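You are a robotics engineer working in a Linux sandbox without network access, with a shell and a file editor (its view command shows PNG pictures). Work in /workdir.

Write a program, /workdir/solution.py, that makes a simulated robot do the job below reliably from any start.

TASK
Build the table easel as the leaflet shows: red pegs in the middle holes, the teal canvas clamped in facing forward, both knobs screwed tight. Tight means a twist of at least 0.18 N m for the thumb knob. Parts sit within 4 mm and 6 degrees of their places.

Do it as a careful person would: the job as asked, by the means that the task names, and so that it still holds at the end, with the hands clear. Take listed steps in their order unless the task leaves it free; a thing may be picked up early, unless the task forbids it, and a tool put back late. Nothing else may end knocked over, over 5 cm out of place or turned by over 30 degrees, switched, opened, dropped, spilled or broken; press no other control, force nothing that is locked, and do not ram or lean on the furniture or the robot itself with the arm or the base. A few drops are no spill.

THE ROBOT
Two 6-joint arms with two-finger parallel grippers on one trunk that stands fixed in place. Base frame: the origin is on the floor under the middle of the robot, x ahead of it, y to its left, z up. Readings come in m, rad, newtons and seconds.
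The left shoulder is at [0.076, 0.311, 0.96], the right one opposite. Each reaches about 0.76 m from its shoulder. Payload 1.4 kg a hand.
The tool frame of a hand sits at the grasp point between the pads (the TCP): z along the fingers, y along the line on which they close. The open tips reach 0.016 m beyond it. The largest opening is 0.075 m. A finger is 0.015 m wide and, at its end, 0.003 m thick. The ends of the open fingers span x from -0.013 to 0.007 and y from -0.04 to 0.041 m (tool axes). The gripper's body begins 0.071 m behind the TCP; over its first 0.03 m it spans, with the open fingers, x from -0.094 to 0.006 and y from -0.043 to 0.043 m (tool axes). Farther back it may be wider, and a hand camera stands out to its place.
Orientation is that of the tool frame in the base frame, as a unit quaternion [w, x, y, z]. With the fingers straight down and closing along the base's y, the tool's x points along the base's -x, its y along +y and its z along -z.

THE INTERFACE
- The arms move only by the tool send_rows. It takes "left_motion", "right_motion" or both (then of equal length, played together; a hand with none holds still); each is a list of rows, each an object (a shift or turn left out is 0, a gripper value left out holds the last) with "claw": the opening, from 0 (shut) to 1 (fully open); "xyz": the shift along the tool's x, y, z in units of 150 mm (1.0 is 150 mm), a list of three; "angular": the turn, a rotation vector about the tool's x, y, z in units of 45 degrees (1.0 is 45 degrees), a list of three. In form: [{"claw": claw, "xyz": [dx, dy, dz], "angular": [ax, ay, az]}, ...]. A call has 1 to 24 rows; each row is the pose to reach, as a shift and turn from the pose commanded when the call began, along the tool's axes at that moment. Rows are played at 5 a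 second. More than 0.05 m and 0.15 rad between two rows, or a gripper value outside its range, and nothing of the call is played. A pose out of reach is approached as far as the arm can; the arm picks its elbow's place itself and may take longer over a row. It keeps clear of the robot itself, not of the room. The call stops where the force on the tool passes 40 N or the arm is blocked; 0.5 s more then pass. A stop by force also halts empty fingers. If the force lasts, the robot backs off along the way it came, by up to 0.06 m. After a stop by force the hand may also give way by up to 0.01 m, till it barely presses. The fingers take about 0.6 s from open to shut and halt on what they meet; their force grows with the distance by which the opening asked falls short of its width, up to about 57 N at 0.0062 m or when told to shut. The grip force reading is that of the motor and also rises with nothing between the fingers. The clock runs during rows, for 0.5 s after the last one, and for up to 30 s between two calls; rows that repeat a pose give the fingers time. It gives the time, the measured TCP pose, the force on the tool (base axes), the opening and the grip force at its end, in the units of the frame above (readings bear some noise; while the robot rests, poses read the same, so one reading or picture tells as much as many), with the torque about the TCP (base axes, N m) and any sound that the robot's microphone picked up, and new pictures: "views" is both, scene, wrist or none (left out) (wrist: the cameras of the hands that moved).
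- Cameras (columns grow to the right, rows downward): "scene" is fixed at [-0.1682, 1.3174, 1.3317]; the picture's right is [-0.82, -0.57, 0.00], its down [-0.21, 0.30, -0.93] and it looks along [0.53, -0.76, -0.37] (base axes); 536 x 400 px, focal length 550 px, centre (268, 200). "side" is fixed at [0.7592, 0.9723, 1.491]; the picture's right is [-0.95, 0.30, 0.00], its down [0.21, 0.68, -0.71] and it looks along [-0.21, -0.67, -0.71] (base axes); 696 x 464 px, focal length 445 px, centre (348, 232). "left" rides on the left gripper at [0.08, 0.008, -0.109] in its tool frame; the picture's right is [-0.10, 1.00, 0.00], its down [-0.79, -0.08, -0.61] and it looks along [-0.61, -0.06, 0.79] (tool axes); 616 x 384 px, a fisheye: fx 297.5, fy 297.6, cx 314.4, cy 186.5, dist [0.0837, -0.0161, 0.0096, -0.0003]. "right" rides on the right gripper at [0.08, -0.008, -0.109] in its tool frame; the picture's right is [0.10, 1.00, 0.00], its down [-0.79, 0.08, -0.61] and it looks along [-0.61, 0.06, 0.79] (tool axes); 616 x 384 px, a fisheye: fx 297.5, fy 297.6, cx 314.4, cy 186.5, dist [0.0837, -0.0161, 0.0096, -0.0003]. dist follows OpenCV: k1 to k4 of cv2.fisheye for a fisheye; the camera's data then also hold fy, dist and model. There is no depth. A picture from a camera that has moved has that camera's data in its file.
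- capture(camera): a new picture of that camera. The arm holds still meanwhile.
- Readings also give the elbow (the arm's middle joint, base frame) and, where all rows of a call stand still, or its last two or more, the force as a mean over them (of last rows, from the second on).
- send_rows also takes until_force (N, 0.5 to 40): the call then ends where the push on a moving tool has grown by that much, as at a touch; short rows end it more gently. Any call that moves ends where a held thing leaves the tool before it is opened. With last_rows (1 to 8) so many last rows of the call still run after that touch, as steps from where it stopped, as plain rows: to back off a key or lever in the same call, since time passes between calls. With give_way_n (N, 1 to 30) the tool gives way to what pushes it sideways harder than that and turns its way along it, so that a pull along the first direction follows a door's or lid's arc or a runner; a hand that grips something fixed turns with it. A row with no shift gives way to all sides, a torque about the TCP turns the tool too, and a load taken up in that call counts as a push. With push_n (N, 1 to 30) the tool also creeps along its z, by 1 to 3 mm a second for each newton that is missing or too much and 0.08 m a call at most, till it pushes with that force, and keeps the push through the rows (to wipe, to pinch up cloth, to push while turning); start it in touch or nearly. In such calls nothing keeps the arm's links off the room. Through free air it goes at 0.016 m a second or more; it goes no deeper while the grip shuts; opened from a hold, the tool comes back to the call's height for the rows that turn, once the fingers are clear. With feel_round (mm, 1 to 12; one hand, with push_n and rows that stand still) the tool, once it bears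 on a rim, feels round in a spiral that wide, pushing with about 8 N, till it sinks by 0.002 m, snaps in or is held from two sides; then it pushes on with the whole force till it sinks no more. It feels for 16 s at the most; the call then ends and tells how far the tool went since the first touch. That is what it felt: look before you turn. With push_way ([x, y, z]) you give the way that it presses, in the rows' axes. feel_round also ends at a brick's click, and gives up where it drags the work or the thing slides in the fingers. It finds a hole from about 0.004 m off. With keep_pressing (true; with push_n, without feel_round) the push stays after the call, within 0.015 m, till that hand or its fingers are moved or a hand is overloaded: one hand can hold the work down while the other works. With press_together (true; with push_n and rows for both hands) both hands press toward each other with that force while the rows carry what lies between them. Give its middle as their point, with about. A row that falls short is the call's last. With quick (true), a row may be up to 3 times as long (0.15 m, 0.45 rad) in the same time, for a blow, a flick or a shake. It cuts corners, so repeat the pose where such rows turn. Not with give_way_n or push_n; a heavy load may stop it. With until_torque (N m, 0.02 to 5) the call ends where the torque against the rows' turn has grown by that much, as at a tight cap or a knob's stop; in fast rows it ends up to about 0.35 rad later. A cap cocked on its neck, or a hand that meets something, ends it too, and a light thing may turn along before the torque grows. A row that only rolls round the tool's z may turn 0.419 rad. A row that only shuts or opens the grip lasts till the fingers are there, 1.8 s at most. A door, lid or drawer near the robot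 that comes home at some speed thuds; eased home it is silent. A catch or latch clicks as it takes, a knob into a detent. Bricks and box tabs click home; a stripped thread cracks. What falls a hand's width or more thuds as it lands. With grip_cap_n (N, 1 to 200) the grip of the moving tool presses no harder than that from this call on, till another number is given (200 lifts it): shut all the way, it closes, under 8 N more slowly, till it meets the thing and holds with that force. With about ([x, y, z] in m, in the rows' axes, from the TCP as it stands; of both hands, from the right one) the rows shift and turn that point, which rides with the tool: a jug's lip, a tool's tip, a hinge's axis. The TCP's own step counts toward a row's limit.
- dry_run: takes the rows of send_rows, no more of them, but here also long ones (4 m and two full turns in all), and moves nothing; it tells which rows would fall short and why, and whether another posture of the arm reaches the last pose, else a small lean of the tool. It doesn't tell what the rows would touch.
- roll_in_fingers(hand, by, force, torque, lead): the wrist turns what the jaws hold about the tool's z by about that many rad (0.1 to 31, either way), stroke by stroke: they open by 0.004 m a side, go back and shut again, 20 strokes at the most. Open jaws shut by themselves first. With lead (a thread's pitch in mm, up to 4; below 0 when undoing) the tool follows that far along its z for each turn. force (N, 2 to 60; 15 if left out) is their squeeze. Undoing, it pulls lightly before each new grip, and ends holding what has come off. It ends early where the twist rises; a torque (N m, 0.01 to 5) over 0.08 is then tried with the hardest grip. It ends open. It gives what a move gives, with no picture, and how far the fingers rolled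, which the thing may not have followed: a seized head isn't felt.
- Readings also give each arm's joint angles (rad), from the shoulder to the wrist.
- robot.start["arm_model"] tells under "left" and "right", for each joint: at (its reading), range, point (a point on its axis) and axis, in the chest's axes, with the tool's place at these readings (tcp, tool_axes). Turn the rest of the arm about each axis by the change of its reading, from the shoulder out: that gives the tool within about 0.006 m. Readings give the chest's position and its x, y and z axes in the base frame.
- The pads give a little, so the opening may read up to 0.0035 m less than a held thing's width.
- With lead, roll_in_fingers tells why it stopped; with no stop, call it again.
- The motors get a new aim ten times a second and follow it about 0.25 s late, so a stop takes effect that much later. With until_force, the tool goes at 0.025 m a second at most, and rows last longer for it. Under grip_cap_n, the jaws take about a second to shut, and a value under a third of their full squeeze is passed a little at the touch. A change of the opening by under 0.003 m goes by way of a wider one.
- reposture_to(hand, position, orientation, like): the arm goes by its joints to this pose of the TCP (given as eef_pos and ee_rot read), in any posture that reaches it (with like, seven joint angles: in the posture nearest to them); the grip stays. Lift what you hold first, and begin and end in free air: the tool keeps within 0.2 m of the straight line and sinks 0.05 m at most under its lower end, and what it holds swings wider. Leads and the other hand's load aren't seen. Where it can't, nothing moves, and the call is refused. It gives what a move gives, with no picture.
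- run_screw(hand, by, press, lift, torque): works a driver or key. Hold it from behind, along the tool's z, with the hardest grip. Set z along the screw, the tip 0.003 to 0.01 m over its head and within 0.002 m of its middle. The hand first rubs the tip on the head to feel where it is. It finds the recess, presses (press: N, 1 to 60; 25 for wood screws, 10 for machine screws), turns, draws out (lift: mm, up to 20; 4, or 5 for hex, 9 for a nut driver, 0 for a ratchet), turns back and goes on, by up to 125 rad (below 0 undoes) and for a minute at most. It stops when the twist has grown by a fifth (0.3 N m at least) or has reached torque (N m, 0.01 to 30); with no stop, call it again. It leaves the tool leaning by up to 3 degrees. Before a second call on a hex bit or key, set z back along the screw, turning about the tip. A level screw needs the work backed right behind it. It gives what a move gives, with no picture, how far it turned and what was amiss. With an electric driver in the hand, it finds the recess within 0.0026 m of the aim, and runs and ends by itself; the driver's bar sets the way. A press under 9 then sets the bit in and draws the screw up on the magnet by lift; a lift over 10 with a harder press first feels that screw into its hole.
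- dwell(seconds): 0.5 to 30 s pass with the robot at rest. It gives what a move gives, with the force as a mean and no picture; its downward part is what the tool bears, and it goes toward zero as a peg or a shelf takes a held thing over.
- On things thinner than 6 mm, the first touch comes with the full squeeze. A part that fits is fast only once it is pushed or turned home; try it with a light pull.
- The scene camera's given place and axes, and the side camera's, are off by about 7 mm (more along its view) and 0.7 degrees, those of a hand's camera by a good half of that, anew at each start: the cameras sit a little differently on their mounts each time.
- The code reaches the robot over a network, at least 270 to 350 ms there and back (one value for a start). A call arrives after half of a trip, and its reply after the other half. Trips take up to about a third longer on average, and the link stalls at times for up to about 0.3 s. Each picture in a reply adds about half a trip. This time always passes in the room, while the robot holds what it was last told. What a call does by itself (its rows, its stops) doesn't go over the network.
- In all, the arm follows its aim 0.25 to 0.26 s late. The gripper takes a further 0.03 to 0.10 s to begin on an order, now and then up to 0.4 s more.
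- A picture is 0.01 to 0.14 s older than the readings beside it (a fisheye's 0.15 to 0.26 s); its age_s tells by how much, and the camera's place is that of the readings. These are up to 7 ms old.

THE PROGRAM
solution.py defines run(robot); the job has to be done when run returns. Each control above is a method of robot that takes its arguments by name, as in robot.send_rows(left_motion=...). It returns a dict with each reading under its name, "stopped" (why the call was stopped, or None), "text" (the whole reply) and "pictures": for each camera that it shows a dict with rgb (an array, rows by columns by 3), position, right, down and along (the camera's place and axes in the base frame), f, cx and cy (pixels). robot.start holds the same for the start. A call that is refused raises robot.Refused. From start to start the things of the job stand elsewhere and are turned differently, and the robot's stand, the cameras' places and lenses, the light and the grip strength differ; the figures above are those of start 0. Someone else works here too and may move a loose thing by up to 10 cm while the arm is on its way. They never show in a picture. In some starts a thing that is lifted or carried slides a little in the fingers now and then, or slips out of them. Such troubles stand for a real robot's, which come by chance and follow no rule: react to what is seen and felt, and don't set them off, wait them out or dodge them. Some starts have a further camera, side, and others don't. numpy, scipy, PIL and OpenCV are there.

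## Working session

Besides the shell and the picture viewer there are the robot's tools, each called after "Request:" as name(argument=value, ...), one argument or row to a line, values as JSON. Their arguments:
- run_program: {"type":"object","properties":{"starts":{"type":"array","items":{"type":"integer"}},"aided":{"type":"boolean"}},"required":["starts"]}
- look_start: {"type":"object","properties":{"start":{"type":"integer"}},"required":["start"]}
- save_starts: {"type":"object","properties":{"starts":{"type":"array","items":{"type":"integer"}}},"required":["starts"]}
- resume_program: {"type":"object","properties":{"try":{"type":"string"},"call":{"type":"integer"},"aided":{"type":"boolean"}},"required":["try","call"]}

Start 0 reads:
time_s: 0.0
left_eef_pos: [0.2544, 0.4693, 1.0125]
left_ee_rot: [-0.003, -0.002, 1.0, 0.009]
left_contact_force: [0.1, -0.1, -0.2]
left_wrist_torque: [0.03, 0.01, 0.02]
left_opening: 0.0749
left_grasp_force: 0.1
left_joint angles: [-0.609, 0.079, 0.0, 1.616, 1.442, 1.588, -0.606]
left_elbow: [0.0914, 0.322, 1.2206]
right_eef_pos: [0.314, -0.1146, 0.9749]
right_ee_rot: [0.004, 0.0, 1.0, 0.01]
right_contact_force: [-0.3, -0.3, -0.4]
right_wrist_torque: [0.01, -0.01, 0.0]
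right_opening: 0.075
right_grasp_force: 0.0
right_joint angles: [0.55, 0.284, 0.0, 1.518, 1.319, 1.559, 0.55]
right_elbow: [0.1429, -0.2518, 1.2134]
chest position: [0.0001, 0.0002, 0.96]
chest axes: [[1.0, 0.0, 0.0], [0.0, 1.0, 0.0], [0.0, 0.0, 1.0]]
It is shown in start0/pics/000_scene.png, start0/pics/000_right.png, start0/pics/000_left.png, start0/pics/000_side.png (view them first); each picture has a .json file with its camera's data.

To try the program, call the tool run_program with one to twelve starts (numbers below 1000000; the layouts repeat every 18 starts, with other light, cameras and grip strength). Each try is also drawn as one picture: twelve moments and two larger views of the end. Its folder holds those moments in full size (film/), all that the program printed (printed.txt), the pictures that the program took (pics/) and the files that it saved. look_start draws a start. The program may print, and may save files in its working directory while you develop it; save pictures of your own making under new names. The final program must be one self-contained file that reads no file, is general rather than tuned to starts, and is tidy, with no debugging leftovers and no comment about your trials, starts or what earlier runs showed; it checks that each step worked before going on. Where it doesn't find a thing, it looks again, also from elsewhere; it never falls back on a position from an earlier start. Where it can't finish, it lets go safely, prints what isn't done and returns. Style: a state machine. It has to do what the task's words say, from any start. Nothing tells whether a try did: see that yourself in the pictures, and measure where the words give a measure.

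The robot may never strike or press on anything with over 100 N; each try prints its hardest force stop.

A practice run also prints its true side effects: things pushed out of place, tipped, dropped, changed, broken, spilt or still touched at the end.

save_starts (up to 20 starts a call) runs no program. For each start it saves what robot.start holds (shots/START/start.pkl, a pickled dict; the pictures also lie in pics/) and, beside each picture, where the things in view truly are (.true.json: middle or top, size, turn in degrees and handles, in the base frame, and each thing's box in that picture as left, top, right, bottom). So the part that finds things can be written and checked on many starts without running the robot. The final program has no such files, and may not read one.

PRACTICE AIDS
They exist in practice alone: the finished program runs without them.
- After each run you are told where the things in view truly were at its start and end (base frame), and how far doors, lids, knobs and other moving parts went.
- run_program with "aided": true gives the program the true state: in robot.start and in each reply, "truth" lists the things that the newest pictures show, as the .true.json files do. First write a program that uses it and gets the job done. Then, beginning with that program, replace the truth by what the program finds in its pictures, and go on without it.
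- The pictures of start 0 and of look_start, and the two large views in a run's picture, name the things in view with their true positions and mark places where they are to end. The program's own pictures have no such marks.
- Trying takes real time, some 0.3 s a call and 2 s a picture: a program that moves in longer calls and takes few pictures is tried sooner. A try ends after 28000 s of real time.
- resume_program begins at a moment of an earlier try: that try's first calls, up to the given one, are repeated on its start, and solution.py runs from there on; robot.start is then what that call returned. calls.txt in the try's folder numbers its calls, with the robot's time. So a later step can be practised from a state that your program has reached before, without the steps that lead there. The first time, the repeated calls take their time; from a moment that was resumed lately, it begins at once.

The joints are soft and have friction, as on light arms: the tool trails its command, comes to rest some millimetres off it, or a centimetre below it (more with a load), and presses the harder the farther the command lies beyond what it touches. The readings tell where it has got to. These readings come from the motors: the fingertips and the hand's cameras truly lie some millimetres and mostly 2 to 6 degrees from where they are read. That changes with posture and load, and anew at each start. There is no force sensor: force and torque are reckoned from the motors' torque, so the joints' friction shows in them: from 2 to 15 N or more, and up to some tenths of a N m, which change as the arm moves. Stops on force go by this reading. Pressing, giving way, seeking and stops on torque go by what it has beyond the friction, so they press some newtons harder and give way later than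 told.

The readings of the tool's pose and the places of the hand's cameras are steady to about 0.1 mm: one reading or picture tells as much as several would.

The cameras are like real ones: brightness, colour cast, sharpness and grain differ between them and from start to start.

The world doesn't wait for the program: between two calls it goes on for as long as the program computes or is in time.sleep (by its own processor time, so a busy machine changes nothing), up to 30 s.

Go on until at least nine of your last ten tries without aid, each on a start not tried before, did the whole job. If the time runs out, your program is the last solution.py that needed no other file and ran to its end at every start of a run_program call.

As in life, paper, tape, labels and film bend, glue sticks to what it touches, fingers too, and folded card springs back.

```bash
cd /workdir; ls -laR . | head -60; nproc; free -g; python3 -c "import cv2, scipy, numpy; print(cv2.__version__, scipy.__version__, numpy.__version__)"
```

```text
.:
total 16
drwxr-xr-x  4 agent agent 4096 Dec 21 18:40 .
drwxr-xr-x 22 root  root  4096 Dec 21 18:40 ..
drwxr-xr-x  2 agent agent 4096 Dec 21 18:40 pics
drwxr-xr-x  3 agent agent 4096 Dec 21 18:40 start0

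./pics:
total 8
drwxr-xr-x 2 agent agent 4096 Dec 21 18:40 .
drwxr-xr-x 4 agent agent 4096 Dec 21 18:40 ..

./start0:
total 12
drwxr-xr-x 3 agent agent 4096 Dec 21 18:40 .
drwxr-xr-x 4 agent agent 4096 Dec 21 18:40 ..
drwxr-xr-x 2 agent agent 4096 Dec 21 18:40 pics

./start0/pics:
total 1348
drwxr-xr-x 2 agent agent   4096 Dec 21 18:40 .
drwxr-xr-x 3 agent agent   4096 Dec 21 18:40 ..
-rw-r--r-- 1 agent agent    275 Jan  1  1970 000_left.json
-rw-r--r-- 1 agent agent 306651 Jan  1  1970 000_left.png
-rw-r--r-- 1 agent agent    274 Jan  1  1970 000_right.json
-rw-r--r-- 1 agent agent 286289 Jan  1  1970 000_right.png
-rw-r--r-- 1 agent agent    198 Jan  1  1970 000_scene.json
-rw-r--r-- 1 agent agent 313022 Jan  1  1970 000_scene.png
-rw-r--r-- 1 agent agent    196 Jan  1  1970 000_side.json
-rw-r--r-- 1 agent agent 443125 Jan  1  1970 000_side.png
2
               total        used        free      shared  buff/cache   available
Mem:               3           0           3           0           0           3
Swap:              0           0           0
4.12.0 1.16.1 2.3.5
```

View /workdir/start0/pics/000_scene.png

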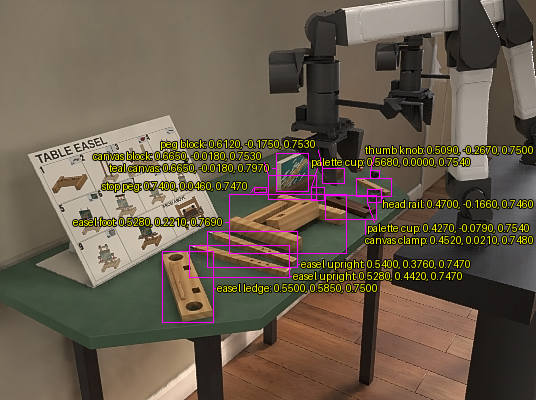

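View /workdir/start0/pics/000_side.png

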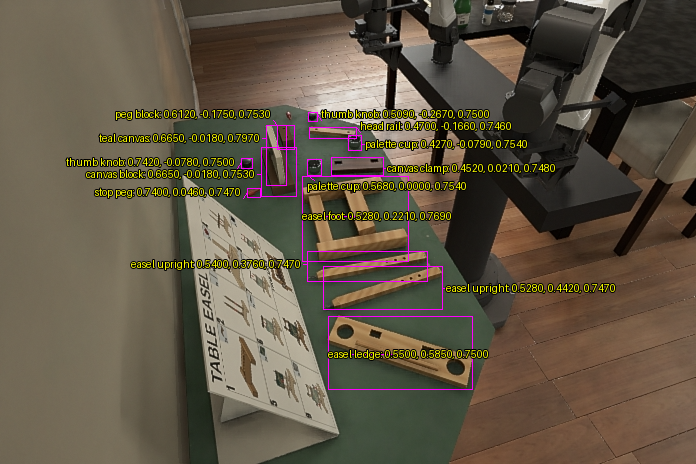

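View /workdir/start0/pics/000_left.png

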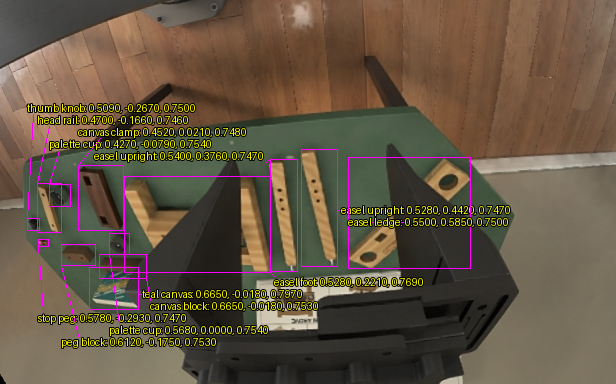

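View /workdir/start0/pics/000_right.png

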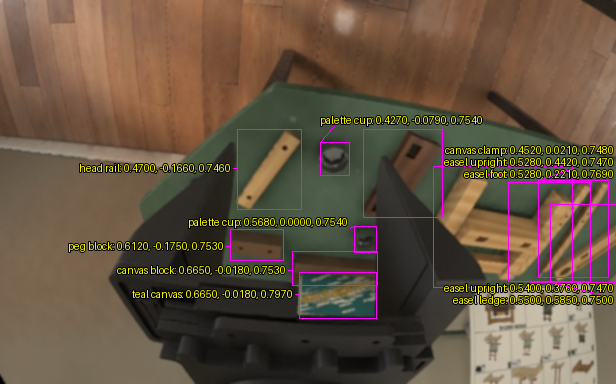

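Request:
save_starts(
  starts=[0,1,2,3,4,5,6,7,8,9,10,11,12,13,14,15,16,17],
)

```text
shots/0: start.pkl, pics/000_scene.true.json, pics/000_right.true.json, pics/000_left.true.json, pics/000_side.true.json
shots/1: start.pkl, pics/000_scene.true.json, pics/000_right.true.json, pics/000_left.true.json, pics/000_side.true.json
shots/2: start.pkl, pics/000_scene.true.json, pics/000_right.true.json, pics/000_left.true.json, pics/000_side.true.json
shots/3: start.pkl, pics/000_scene.true.json, pics/000_right.true.json, pics/000_left.true.json, pics/000_side.true.json
shots/4: start.pkl, pics/000_scene.true.json, pics/000_right.true.json, pics/000_left.true.json, pics/000_side.true.json
shots/5: start.pkl, pics/000_scene.true.json, pics/000_right.true.json, pics/000_left.true.json, pics/000_side.true.json
shots/6: start.pkl, pics/000_scene.true.json, pics/000_right.true.json, pics/000_left.true.json, pics/000_side.true.json
shots/7: start.pkl, pics/000_scene.true.json, pics/000_right.true.json, pics/000_left.true.json, pics/000_side.true.json
shots/8: start.pkl, pics/000_scene.true.json, pics/000_right.true.json, pics/000_left.true.json, pics/000_side.true.json
shots/9: start.pkl, pics/000_scene.true.json, pics/000_right.true.json, pics/000_left.true.json, pics/000_side.true.json
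shots/10: start.pkl, pics/000_scene.true.json, pics/000_right.true.json, pics/000_left.true.json, pics/000_side.true.json
shots/11: start.pkl, pics/000_scene.true.json, pics/000_right.true.json, pics/000_left.true.json, pics/000_side.true.json
shots/12: start.pkl, pics/000_scene.true.json, pics/000_right.true.json, pics/000_left.true.json, pics/000_side.true.json
shots/13: start.pkl, pics/000_scene.true.json, pics/000_right.true.json, pics/000_left.true.json, pics/000_side.true.json
shots/14: start.pkl, pics/000_scene.true.json, pics/000_right.true.json, pics/000_left.true.json, pics/000_side.true.json
shots/15: start.pkl, pics/000_scene.true.json, pics/000_right.true.json, pics/000_left.true.json, pics/000_side.true.json
shots/16: start.pkl, pics/000_scene.true.json, pics/000_right.true.json, pics/000_left.true.json, pics/000_side.true.json
shots/17: start.pkl, pics/000_scene.true.json, pics/000_right.true.json, pics/000_left.true.json, pics/000_side.true.json
```

```bash
cd /workdir; for f in start0/pics/*.json; do echo $f; cat $f; echo; done; ls shots shots/0 shots/0/pics; cat shots/0/pics/*side*.true.json
```

```text
start0/pics/000_left.json
{"position": [0.1756, 0.4762, 1.1225], "right": [0.0932, 0.9955, 0.0168], "down": [0.7915, -0.0844, 0.6054], "along": [0.604, -0.0431, -0.7958], "f": 297.5, "cx": 314.4, "cy": 186.5, "fy": 297.6, "dist": [0.0837, -0.0161, 0.0096, -0.0003], "model": "fisheye", "age_s": 0.161}
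start0/pics/000_right.json
{"position": [0.2333, -0.1244, 1.0835], "right": [-0.0983, 0.995, 0.0206], "down": [0.7821, 0.0645, 0.6199], "along": [0.6154, 0.077, -0.7844], "f": 297.5, "cx": 314.4, "cy": 186.5, "fy": 297.6, "dist": [0.0837, -0.0161, 0.0096, -0.0003], "model": "fisheye", "age_s": 0.201}
start0/pics/000_scene.json
{"position": [-0.1682, 1.3174, 1.3317], "right": [-0.8198, -0.5727, 0.0], "down": [-0.2091, 0.2993, -0.931], "along": [0.5331, -0.7632, -0.3651], "f": 549.5, "cx": 268.0, "cy": 200.0, "age_s": 0.11}
start0/pics/000_side.json
{"position": [0.7592, 0.9723, 1.491], "right": [-0.955, 0.2966, 0.0], "down": [0.2099, 0.6759, -0.7064], "along": [-0.2095, -0.6747, -0.7078], "f": 444.6, "cx": 348.0, "cy": 232.0, "age_s": 0.111}
shots:
0
1
10
11
12
13
14
15
16
17
2
3
4
5
6
7
8
9

shots/0:
pics
start.pkl

shots/0/pics:
000_left.json
000_left.png
000_left.true.json
000_right.json
000_right.png
000_right.true.json
000_scene.json
000_scene.png
000_scene.true.json
000_side.json
000_side.png
000_side.true.json
{"time_s": 0.0, "things": [{"name": "easel foot", "centre": [0.528, 0.221, 0.769], "size": [0.226, 0.205, 0.059], "yaw": -94.0, "tilt": 0, "foot_top_z": [0.74, 0.799], "box": [302, 176, 408, 261]}, {"name": "easel upright", "centre": [0.54, 0.376, 0.747], "size": [0.02, 0.014, 0.267], "yaw": -94.0, "tilt": 90, "foot_top_z": [0.74, 0.754], "box": [307, 251, 427, 281]}, {"name": "stop peg", "centre": [0.74, 0.046, 0.747], "size": [0.014, 0.014, 0.036], "yaw": 112.0, "tilt": 90, "foot_top_z": [0.74, 0.754], "box": [247, 188, 260, 197]}, {"name": "palette cup", "centre": [0.427, -0.079, 0.754], "size": [0.038, 0.038, 0.028], "yaw": -113.0, "tilt": 0, "foot_top_z": [0.74, 0.768], "box": [348, 135, 361, 150]}, {"name": "easel upright", "centre": [0.528, 0.442, 0.747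], "size": [0.02, 0.014, 0.267], "yaw": -86.0, "tilt": 90, "foot_top_z": [0.74, 0.754], "box": [323, 266, 442, 309]}, {"name": "stop peg", "centre": [0.578, -0.293, 0.747], "size": [0.014, 0.014, 0.036], "yaw": -1.0, "tilt": 90, "foot_top_z": [0.74, 0.754]}, {"name": "palette cup", "centre": [0.568, 0.0, 0.754], "size": [0.038, 0.038, 0.028], "yaw": 176.0, "tilt": 0, "foot_top_z": [0.74, 0.768], "box": [307, 159, 321, 175]}, {"name": "easel ledge", "centre": [0.55, 0.585, 0.75], "size": [0.262, 0.058, 0.02], "yaw": 143.0, "tilt": 0, "foot_top_z": [0.74, 0.76], "box": [328, 316, 472, 389]}, {"name": "teal canvas", "centre": [0.665, -0.018, 0.797], "size": [0.152, 0.016, 0.102], "yaw": -90.0, "tilt": 0, "foot_top_z": [0.746, 0.848], "box": [266, 125, 286, 185]}, {"name": "canvas clamp", "centre": [0.452, 0.021, 0.748], "size": [0.14, 0.048, 0.017], "yaw": 167.0, "tilt": 0, "foot_top_z": [0.74, 0.757], "box": [331, 157, 383, 175]}, {"name": "head rail", "centre": [0.47, -0.166, 0.746], "size": [0.14, 0.022, 0.012], "yaw": 153.0, "tilt": 0, "foot_top_z": [0.74, 0.752], "box": [309, 127, 356, 138]}, {"name": "thumb knob", "centre": [0.742, -0.078, 0.75], "size": [0.028, 0.028, 0.02], "yaw": 180.0, "tilt": 0, "foot_top_z": [0.74, 0.76], "box": [241, 158, 252, 168]}, {"name": "thumb knob", "centre": [0.509, -0.267, 0.75], "size": [0.028, 0.028, 0.02], "yaw": -110.0, "tilt": 0, "foot_top_z": [0.74, 0.76], "box": [308, 112, 317, 121]}, {"name": "peg block", "centre": [0.612, -0.175, 0.753], "size": [0.084, 0.032, 0.026], "yaw": -90.0, "tilt": 0, "foot_top_z": [0.74, 0.766], "box": [277, 125, 294, 149]}, {"name": "canvas block", "centre": [0.665, -0.018, 0.753], "size": [0.176, 0.06, 0.026], "yaw": -90.0, "tilt": 0, "foot_top_z": [0.74, 0.766], "box": [261, 147, 296, 196]}]}
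```

```bash
cd /workdir; cat > view.py <<'EOF'
import sys, cv2, numpy as np
def up(path, out, box=None, s=3):
    im=cv2.imread(path)
    if box: im=im[box[1]:box[3], box[0]:box[2]]
    im=cv2.resize(im,None,fx=s,fy=s,interpolation=cv2.INTER_CUBIC)
    cv2.imwrite(out,im)
if __name__=="__main__":
    a=sys.argv
    up(a[1],a[2],[int(x) for x in a[4:8]] if len(a)>4 else None,float(a[3]))
EOF
mkdir -p tmp
python3 view.py shots/0/pics/000_scene.png tmp/a.png 4 10 100 410 340
python3 view.py shots/0/pics/000_side.png tmp/b.png 3 170 90 500 464
python3 - <<'EOF'
import pickle, json, glob
for s in range(18):
    d=pickle.load(open(f'shots/{s}/start.pkl','rb'))
    if s==0:
        for k,v in d.items():
            if k!='pictures': print(k, v)
    print(s, list(d['pictures'].keys()), d['left_eef_pos'], d['right_eef_pos'], d['chest position'] if 'chest position' in d else None, d['pictures']['scene']['position'], d['pictures'].get('side',{}).get('position'))
EOF
```

```text
stopped None
text time_s: 0.0
left_eef_pos: [0.2544, 0.4693, 1.0125]
left_ee_rot: [-0.003, -0.002, 1.0, 0.009]
left_contact_force: [0.1, -0.1, -0.2]
left_wrist_torque: [0.03, 0.01, 0.02]
left_opening: 0.0749
left_grasp_force: 0.1
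left_joint angles: [-0.609, 0.079, 0.0, 1.616, 1.442, 1.588, -0.606]
left_elbow: [0.0914, 0.322, 1.2206]
right_eef_pos: [0.314, -0.1146, 0.9749]
right_ee_rot: [0.004, 0.0, 1.0, 0.01]
right_contact_force: [-0.3, -0.3, -0.4]
right_wrist_torque: [0.01, -0.01, 0.0]
right_opening: 0.075
right_grasp_force: 0.0
right_joint angles: [0.55, 0.284, 0.0, 1.518, 1.319, 1.559, 0.55]
right_elbow: [0.1429, -0.2518, 1.2134]
chest position: [0.0001, 0.0002, 0.96]
chest axes: [[1.0, 0.0, 0.0], [0.0, 1.0, 0.0], [0.0, 0.0, 1.0]]
time_s 0.0
left_eef_pos [0.2544, 0.4693, 1.0125]
left_ee_rot [-0.003, -0.002, 1.0, 0.009]
left_contact_force [0.1, -0.1, -0.2]
left_wrist_torque [0.03, 0.01, 0.02]
left_opening 0.0749
left_grasp_force 0.1
left_joint angles [-0.609, 0.079, 0.0, 1.616, 1.442, 1.588, -0.606]
left_elbow [0.0914, 0.322, 1.2206]
right_eef_pos [0.314, -0.1146, 0.9749]
right_ee_rot [0.004, 0.0, 1.0, 0.01]
right_contact_force [-0.3, -0.3, -0.4]
right_wrist_torque [0.01, -0.01, 0.0]
right_opening 0.075
right_grasp_force 0.0
right_joint angles [0.55, 0.284, 0.0, 1.518, 1.319, 1.559, 0.55]
right_elbow [0.1429, -0.2518, 1.2134]
chest position [0.0001, 0.0002, 0.96]
chest axes [[1.0, 0.0, 0.0], [0.0, 1.0, 0.0], [0.0, 0.0, 1.0]]
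arm_model {'left': {'at': [-0.60877, 0.07889, 0.0, 1.61565, 1.44199, 1.58773, -0.60563], 'range': [[-2.58309, 3.01942], [-1.53589, 2.05949], [0.0, 0.0], [0.03491, 3.05433], [-1.53589, 1.53589], [0.03491, 3.10669], [-2.05949, 2.05949]], 'point': [[0.06, 0.3, -0.0409], [0.0764, 0.3114, 0.0], [0.0764, 0.3114, 0.0], [0.0935, 0.3233, 0.2632], [0.299, 0.4666, 0.2925], [0.3317, 0.4894, 0.2187], [0.2991, 0.4674, 0.1832]], 'axis': [[0.0, 0.0, -1.0], [-0.5718, 0.8204, 0.0], [0.0, 0.0, 0.0], [-0.5718, 0.8204, 0.0], [-0.5718, 0.8204, 0.0], [0.8204, 0.5718, 0.0051], [0.0055, -0.0167, 0.9998]], 'slides': [False, False, False, False, False, False, False], 'tcp': [0.2544, 0.4694, 0.0525], 'tool_axes': [[-1.0, -0.0031, 0.0054], [-0.003, 0.9999, 0.0167], [-0.0055, 0.0167, -0.9998]]}, 'right': {'at': [0.54978, 0.28449, 0.0, 1.51844, 1.31999, 1.55788, 0.55013], 'range': [[-2.58309, 3.01942], [-1.53589, 2.05949], [0.0, 0.0], [0.03491, 3.05433], [-1.53589, 1.53589], [0.03491, 3.10669], [-2.05949, 2.05949]], 'point': [[0.06, -0.3, -0.0409], [0.077, -0.2895, 0.0], [0.077, -0.2895, 0.0], [0.1402, -0.2508, 0.2534], [0.3553, -0.119, 0.2554], [0.3902, -0.0977, 0.1821], [0.3568, -0.1176, 0.1461]], 'axis': [[0.0, 0.0, 1.0], [-0.5224, 0.8527, 0.0], [0.0, 0.0, 0.0], [-0.5224, 0.8527, 0.0], [-0.5224, 0.8527, 0.0], [-0.8525, -0.5223, -0.0187], [0.0092, 0.0207, -0.9997]], 'slides': [False, False, False, False, False, False, False], 'tcp': [0.314, -0.1149, 0.0148], 'tool_axes': [[-1.0, 0.0004, -0.0092], [0.0002, 0.9998, 0.0207], [0.0092, 0.0207, -0.9997]]}}
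0 ['scene', 'right', 'left', 'side'] [0.2544, 0.4693, 1.0125] [0.314, -0.1146, 0.9749] [0.0001, 0.0002, 0.96] [-0.1682  1.3174  1.3317] [0.7592 0.9723 1.491 ]
1 ['scene', 'right', 'left', 'side'] [0.3013, 0.141, 0.9767] [0.2983, -0.1519, 1.0114] [0.0001, 0.0001, 0.9601] [0.3354 1.0945 1.0989] [0.2503 0.7885 1.6195]
2 ['scene', 'right', 'left', 'side'] [0.3082, 0.1225, 0.9744] [0.2714, -0.4531, 1.0161] [-0.0002, 0.0001, 0.9601] [0.2413 1.3691 1.2238] [0.3181 0.677  1.7241]
3 ['scene', 'right', 'left', 'side'] [0.2774, 0.1905, 1.0264] [0.2809, -0.4332, 1.0098] [0.0001, 0.0001, 0.9599] [-0.0874  1.374   1.4179] [-0.1277  1.4111  2.1133]
4 ['scene', 'right', 'left', 'side'] [0.2798, 0.1801, 1.0328] [0.2927, -0.4088, 0.9975] [0.0002, 0.0, 0.9599] [0.1559 1.2284 1.1638] [-0.0507  0.7459  1.7494]
5 ['scene', 'right', 'left', 'side'] [0.2826, 0.4355, 1.0125] [0.3358, -0.2089, 0.974] [0.0001, 0.0001, 0.96] [-0.1267  1.2338  1.3751] [0.5347 1.1305 1.7783]
6 ['scene', 'right', 'left', 'side'] [0.3028, 0.2516, 1.0288] [0.2955, -0.4028, 0.9704] [0.0001, -0.0, 0.9601] [-0.1872  0.9219  1.3347] [-0.6617  1.8107  2.1157]
7 ['scene', 'right', 'left', 'side'] [0.2572, 0.4674, 1.0064] [0.2666, -0.4559, 1.0273] [0.0001, 0.0002, 0.9599] [-0.0765  1.2929  1.3047] [-0.022   0.7479  2.0334]
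8 ['scene', 'right', 'left', 'side'] [0.3134, 0.2434, 1.0137] [0.2705, -0.0483, 0.9756] [0.0001, -0.0, 0.9601] [0.1389 1.2133 1.14  ] [-0.2041  1.6843  1.7461]
9 ['scene', 'right', 'left', 'side'] [0.303, 0.14, 1.0199] [0.2565, -0.4694, 0.9737] [-0.0001, 0.0002, 0.9599] [-0.0682  1.3207  1.3139] [0.5417 0.9864 1.4608]
10 ['scene', 'right', 'left', 'side'] [0.2873, 0.2712, 0.9736] [0.2989, -0.3989, 0.9719] [0.0, 0.0, 0.9602] [0.0163 1.4693 1.2967] [ 0.6013 -0.4578  1.7652]
11 ['scene', 'right', 'left', 'side'] [0.3411, 0.1966, 0.9755] [0.3101, -0.1202, 1.0014] [-0.0, 0.0, 0.9601] [-0.0584  1.3064  1.4623] [0.6726 0.9492 1.5125]
12 ['scene', 'right', 'left', 'side'] [0.3218, 0.1003, 0.974] [0.2917, -0.1627, 1.0257] [0.0001, 0.0, 0.9602] [-0.085   0.8508  1.2402] [0.6764 0.9479 1.9074]
13 ['scene', 'right', 'left', 'side'] [0.3169, 0.1029, 0.9763] [0.3302, -0.2163, 0.9751] [-0.0, -0.0002, 0.9599] [-0.099   1.2688  1.3766] [0.6676 0.8112 1.6302]
14 ['scene', 'right', 'left', 'side'] [0.299, 0.1571, 0.9746] [0.2742, -0.4455, 0.974] [0.0, 0.0, 0.9601] [0.2131 1.4118 1.3096] [-0.0935  1.0369  1.7961]
15 ['scene', 'right', 'left', 'side'] [0.3126, 0.1223, 0.9758] [0.2993, -0.145, 1.0277] [-0.0, 0.0, 0.9599] [-0.1223  1.3539  1.2792] [0.6974 0.8825 1.6086]
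16 ['scene', 'right', 'left', 'side'] [0.2965, 0.1568, 0.975] [0.2781, -0.4378, 0.9723] [0.0001, -0.0001, 0.9602] [0.1668 1.0746 1.3622] [0.6965 0.722  1.7819]
17 ['scene', 'right', 'left', 'side'] [0.3002, 0.1436, 0.9754] [0.2583, -0.4674, 1.0155] [-0.0001, -0.0001, 0.9601] [0.1648 1.3985 1.2894] [1.1000e-03 7.7500e-01 1.5903e+00]
```

View /workdir/tmp/a.png

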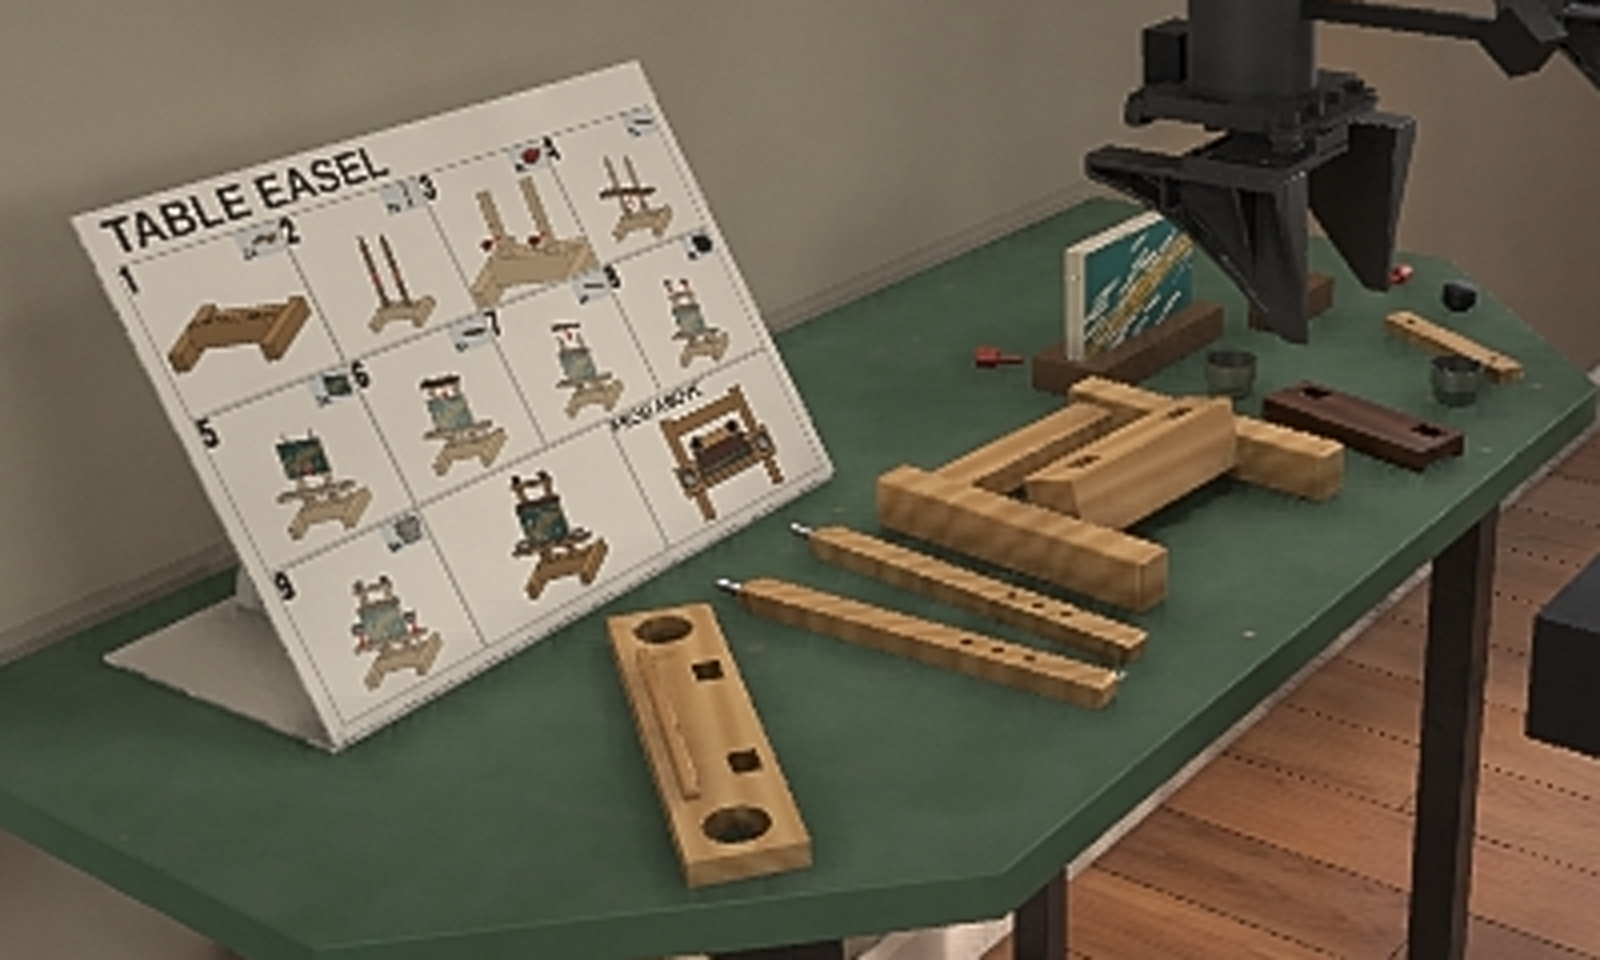

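View /workdir/tmp/b.png

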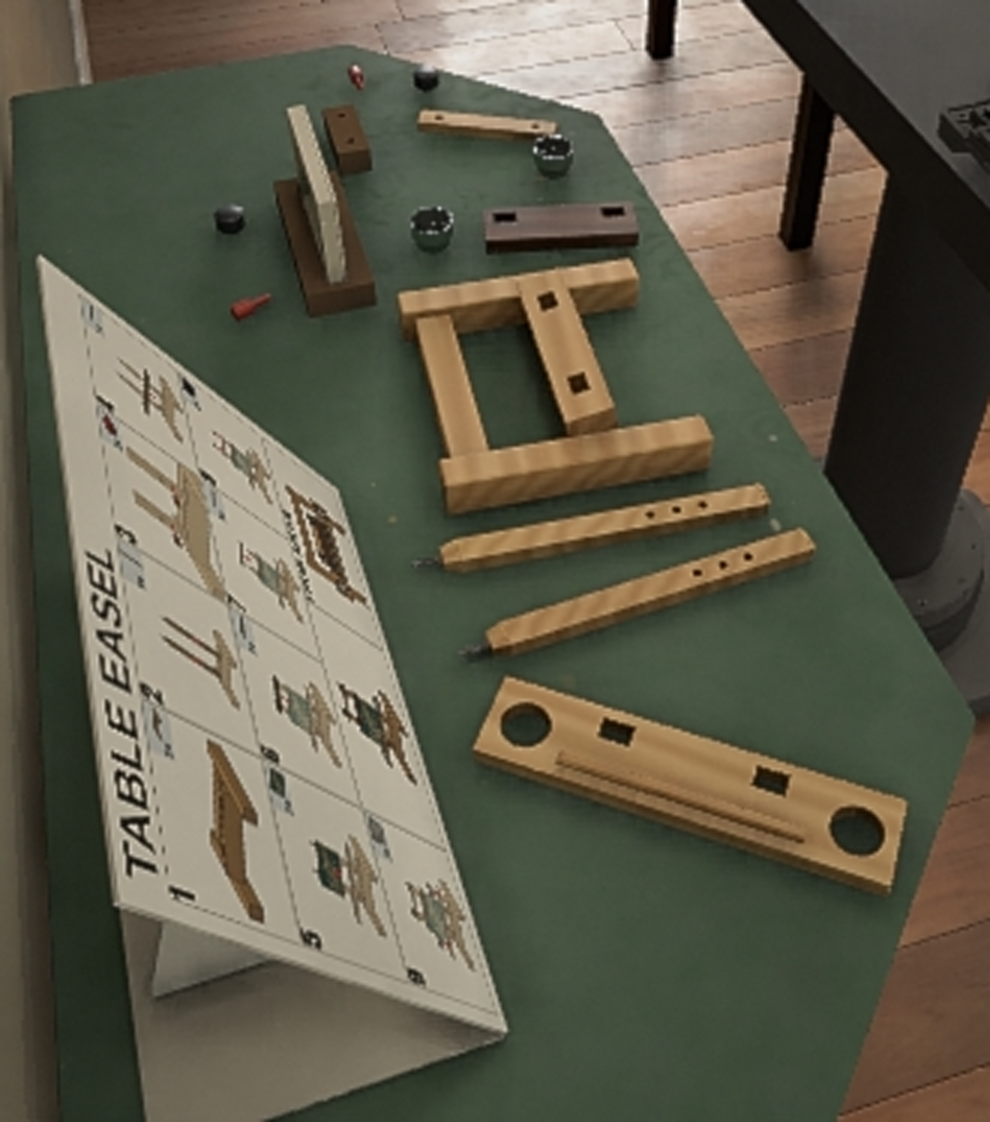

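```bash
cd /workdir; python3 - <<'EOF'
import json, glob, cv2, numpy as np
for s in range(18):
    th={}
    for cam in ['scene','side','left','right']:
        t=json.load(open(f'shots/{s}/pics/000_{cam}.true.json'))
        for i,x in enumerate(t['things']):
            th[(x['name'],tuple(x['centre']))]=x
    print('start',s)
    for k in sorted(th):
        x=th[k]
        print('   %-14s'%x['name'],x['centre'],x['size'] if s<2 else '',x['yaw'],x['tilt'], x['foot_top_z'][0])
    if s>=5: break
EOF
python3 - <<'EOF'
import cv2, numpy as np
for cam in ['scene','side']:
  for k in range(2):
    ims=[cv2.resize(cv2.imread(f'/workdir/shots/{s}/pics/000_{cam}.png'),(600,420)) for s in range(9*k,9*k+9)]
    cv2.imwrite(f'/workdir/tmp/{cam}{k}.png',np.vstack([np.hstack(ims[i*3:i*3+3]) for i in range(3)]))
EOF
```

```text
start 0
   canvas block   [0.665, -0.018, 0.753] [0.176, 0.06, 0.026] -90.0 0 0.74
   canvas clamp   [0.452, 0.021, 0.748] [0.14, 0.048, 0.017] 167.0 0 0.74
   easel foot     [0.528, 0.221, 0.769] [0.226, 0.205, 0.059] -94.0 0 0.74
   easel ledge    [0.55, 0.585, 0.75] [0.262, 0.058, 0.02] 143.0 0 0.74
   easel upright  [0.528, 0.442, 0.747] [0.02, 0.014, 0.267] -86.0 90 0.74
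   easel upright  [0.54, 0.376, 0.747] [0.02, 0.014, 0.267] -94.0 90 0.74
   head rail      [0.47, -0.166, 0.746] [0.14, 0.022, 0.012] 153.0 0 0.74
   palette cup    [0.427, -0.079, 0.754] [0.038, 0.038, 0.028] -113.0 0 0.74
   palette cup    [0.568, 0.0, 0.754] [0.038, 0.038, 0.028] 176.0 0 0.74
   peg block      [0.612, -0.175, 0.753] [0.084, 0.032, 0.026] -90.0 0 0.74
   stop peg       [0.578, -0.293, 0.747] [0.014, 0.014, 0.036] -1.0 90 0.74
   stop peg       [0.74, 0.046, 0.747] [0.014, 0.014, 0.036] 112.0 90 0.74
   teal canvas    [0.665, -0.018, 0.797] [0.152, 0.016, 0.102] -90.0 0 0.746
   thumb knob     [0.509, -0.267, 0.75] [0.028, 0.028, 0.02] -110.0 0 0.74
   thumb knob     [0.742, -0.078, 0.75] [0.028, 0.028, 0.02] 180.0 0 0.74
start 1
   canvas block   [0.653, -0.084, 0.753] [0.176, 0.06, 0.026] -85.0 0 0.74
   canvas clamp   [0.434, -0.092, 0.748] [0.14, 0.048, 0.017] 49.0 0 0.74
   easel foot     [0.544, 0.16, 0.769] [0.226, 0.205, 0.059] 94.0 0 0.74
   easel ledge    [0.497, 0.498, 0.75] [0.262, 0.058, 0.02] 4.0 0 0.74
   easel upright  [0.464, 0.412, 0.747] [0.02, 0.014, 0.267] -82.0 90 0.74
   easel upright  [0.497, 0.352, 0.747] [0.02, 0.014, 0.267] -88.0 90 0.74
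   head rail      [0.329, -0.069, 0.746] [0.14, 0.022, 0.012] -78.0 0 0.74
   palette cup    [0.539, -0.05, 0.754] [0.038, 0.038, 0.028] -16.0 0 0.74
   palette cup    [0.751, -0.244, 0.754] [0.038, 0.038, 0.028] 152.0 0 0.74
   peg block      [0.562, -0.225, 0.753] [0.084, 0.032, 0.026] -90.0 0 0.74
   stop peg       [0.466, -0.279, 0.747] [0.014, 0.014, 0.036] -116.0 90 0.74
   stop peg       [0.57, -0.119, 0.747] [0.014, 0.014, 0.036] 8.0 90 0.74
   teal canvas    [0.653, -0.084, 0.797] [0.152, 0.016, 0.102] -85.0 0 0.746
   thumb knob     [0.371, 0.091, 0.75] [0.028, 0.028, 0.02] 146.0 0 0.74
   thumb knob     [0.5, -0.229, 0.75] [0.028, 0.028, 0.02] 122.0 0 0.74
start 2
   canvas clamp   [0.404, 0.191, 0.748]  -110.0 0 0.74
   easel foot     [0.575, 0.154, 0.769]  -88.0 0 0.74
   easel ledge    [0.51, 0.466, 0.75]  -1.0 0 0.74
   easel upright  [0.515, 0.347, 0.747]  -82.0 90 0.74
   easel upright  [0.531, 0.407, 0.747]  -91.0 90 0.74
   head rail      [0.467, -0.076, 0.746]  -41.0 0 0.74
   palette cup    [0.418, 0.068, 0.754]  -4.0 0 0.74
   palette cup    [0.544, -0.299, 0.754]  88.0 0 0.74
   stop peg       [0.58, -0.092, 0.747]  128.0 90 0.74
   teal canvas    [0.664, -0.068, 0.797]  -89.0 0 0.746
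   thumb knob     [0.488, -0.248, 0.75]  5.0 0 0.74
   thumb knob     [0.73, -0.102, 0.75]  158.0 0 0.74
start 3
   canvas clamp   [0.454, 0.078, 0.749]  -7.0 0 0.74
   easel foot     [0.511, 0.277, 0.769]  -89.0 0 0.74
   easel ledge    [0.488, 0.667, 0.75]  20.0 0 0.74
   easel upright  [0.469, 0.432, 0.747]  -96.0 90 0.74
   easel upright  [0.47, 0.549, 0.747]  -89.0 90 0.74
   head rail      [0.332, 0.072, 0.746]  -84.0 0 0.74
   palette cup    [0.524, -0.011, 0.754]  -16.0 0 0.74
   palette cup    [0.688, -0.125, 0.754]  80.0 0 0.74
   stop peg       [0.351, -0.124, 0.747]  -177.0 90 0.739
   stop peg       [0.427, -0.061, 0.747]  -73.0 90 0.74
   teal canvas    [0.674, 0.067, 0.797]  -99.0 0 0.746
   thumb knob     [0.365, -0.071, 0.75]  -139.0 0 0.74
   thumb knob     [0.45, 0.004, 0.75]  108.0 0 0.74
start 4
   canvas clamp   [0.434, 0.114, 0.749]  -9.0 0 0.74
   easel foot     [0.361, 0.294, 0.769]  -89.0 0 0.74
   easel ledge    [0.416, 0.681, 0.75]  -115.0 0 0.74
   easel upright  [0.358, 0.444, 0.747]  -92.0 90 0.74
   easel upright  [0.382, 0.509, 0.747]  -95.0 90 0.74
   head rail      [0.266, -0.023, 0.746]  84.0 0 0.74
   palette cup    [0.37, 0.019, 0.754]  -110.0 0 0.74
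   palette cup    [0.665, 0.0, 0.754]  77.0 0 0.74
   peg block      [0.462, -0.125, 0.753]  -90.0 0 0.74
   stop peg       [0.441, -0.023, 0.747]  -157.0 90 0.74
   stop peg       [0.647, -0.088, 0.747]  105.0 90 0.74
   teal canvas    [0.637, 0.159, 0.797]  -91.0 0 0.746
   thumb knob     [0.366, -0.092, 0.75]  -59.0 0 0.74
   thumb knob     [0.516, 0.029, 0.75]  -47.0 0 0.74
start 5
   canvas block   [0.664, -0.067, 0.753]  -112.0 0 0.74
   canvas clamp   [0.416, -0.015, 0.749]  -11.0 0 0.74
   easel foot     [0.511, 0.158, 0.769]  -88.0 0 0.74
   easel ledge    [0.47, 0.512, 0.75]  -7.0 0 0.74
   easel upright  [0.47, 0.418, 0.747]  -96.0 90 0.74
   easel upright  [0.474, 0.339, 0.747]  -97.0 90 0.74
   head rail      [0.514, -0.116, 0.746]  175.0 0 0.74
   palette cup    [0.429, -0.203, 0.754]  31.0 0 0.74
   palette cup    [0.614, -0.312, 0.754]  -18.0 0 0.74
   peg block      [0.562, -0.225, 0.753]  -90.0 0 0.74
   stop peg       [0.534, -0.037, 0.747]  66.0 90 0.74
   stop peg       [0.62, -0.239, 0.747]  166.0 90 0.74
   teal canvas    [0.664, -0.067, 0.797]  -112.0 0 0.746
   thumb knob     [0.351, -0.165, 0.75]  -51.0 0 0.74
   thumb knob     [0.391, -0.113, 0.75]  -3.0 0 0.74
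```

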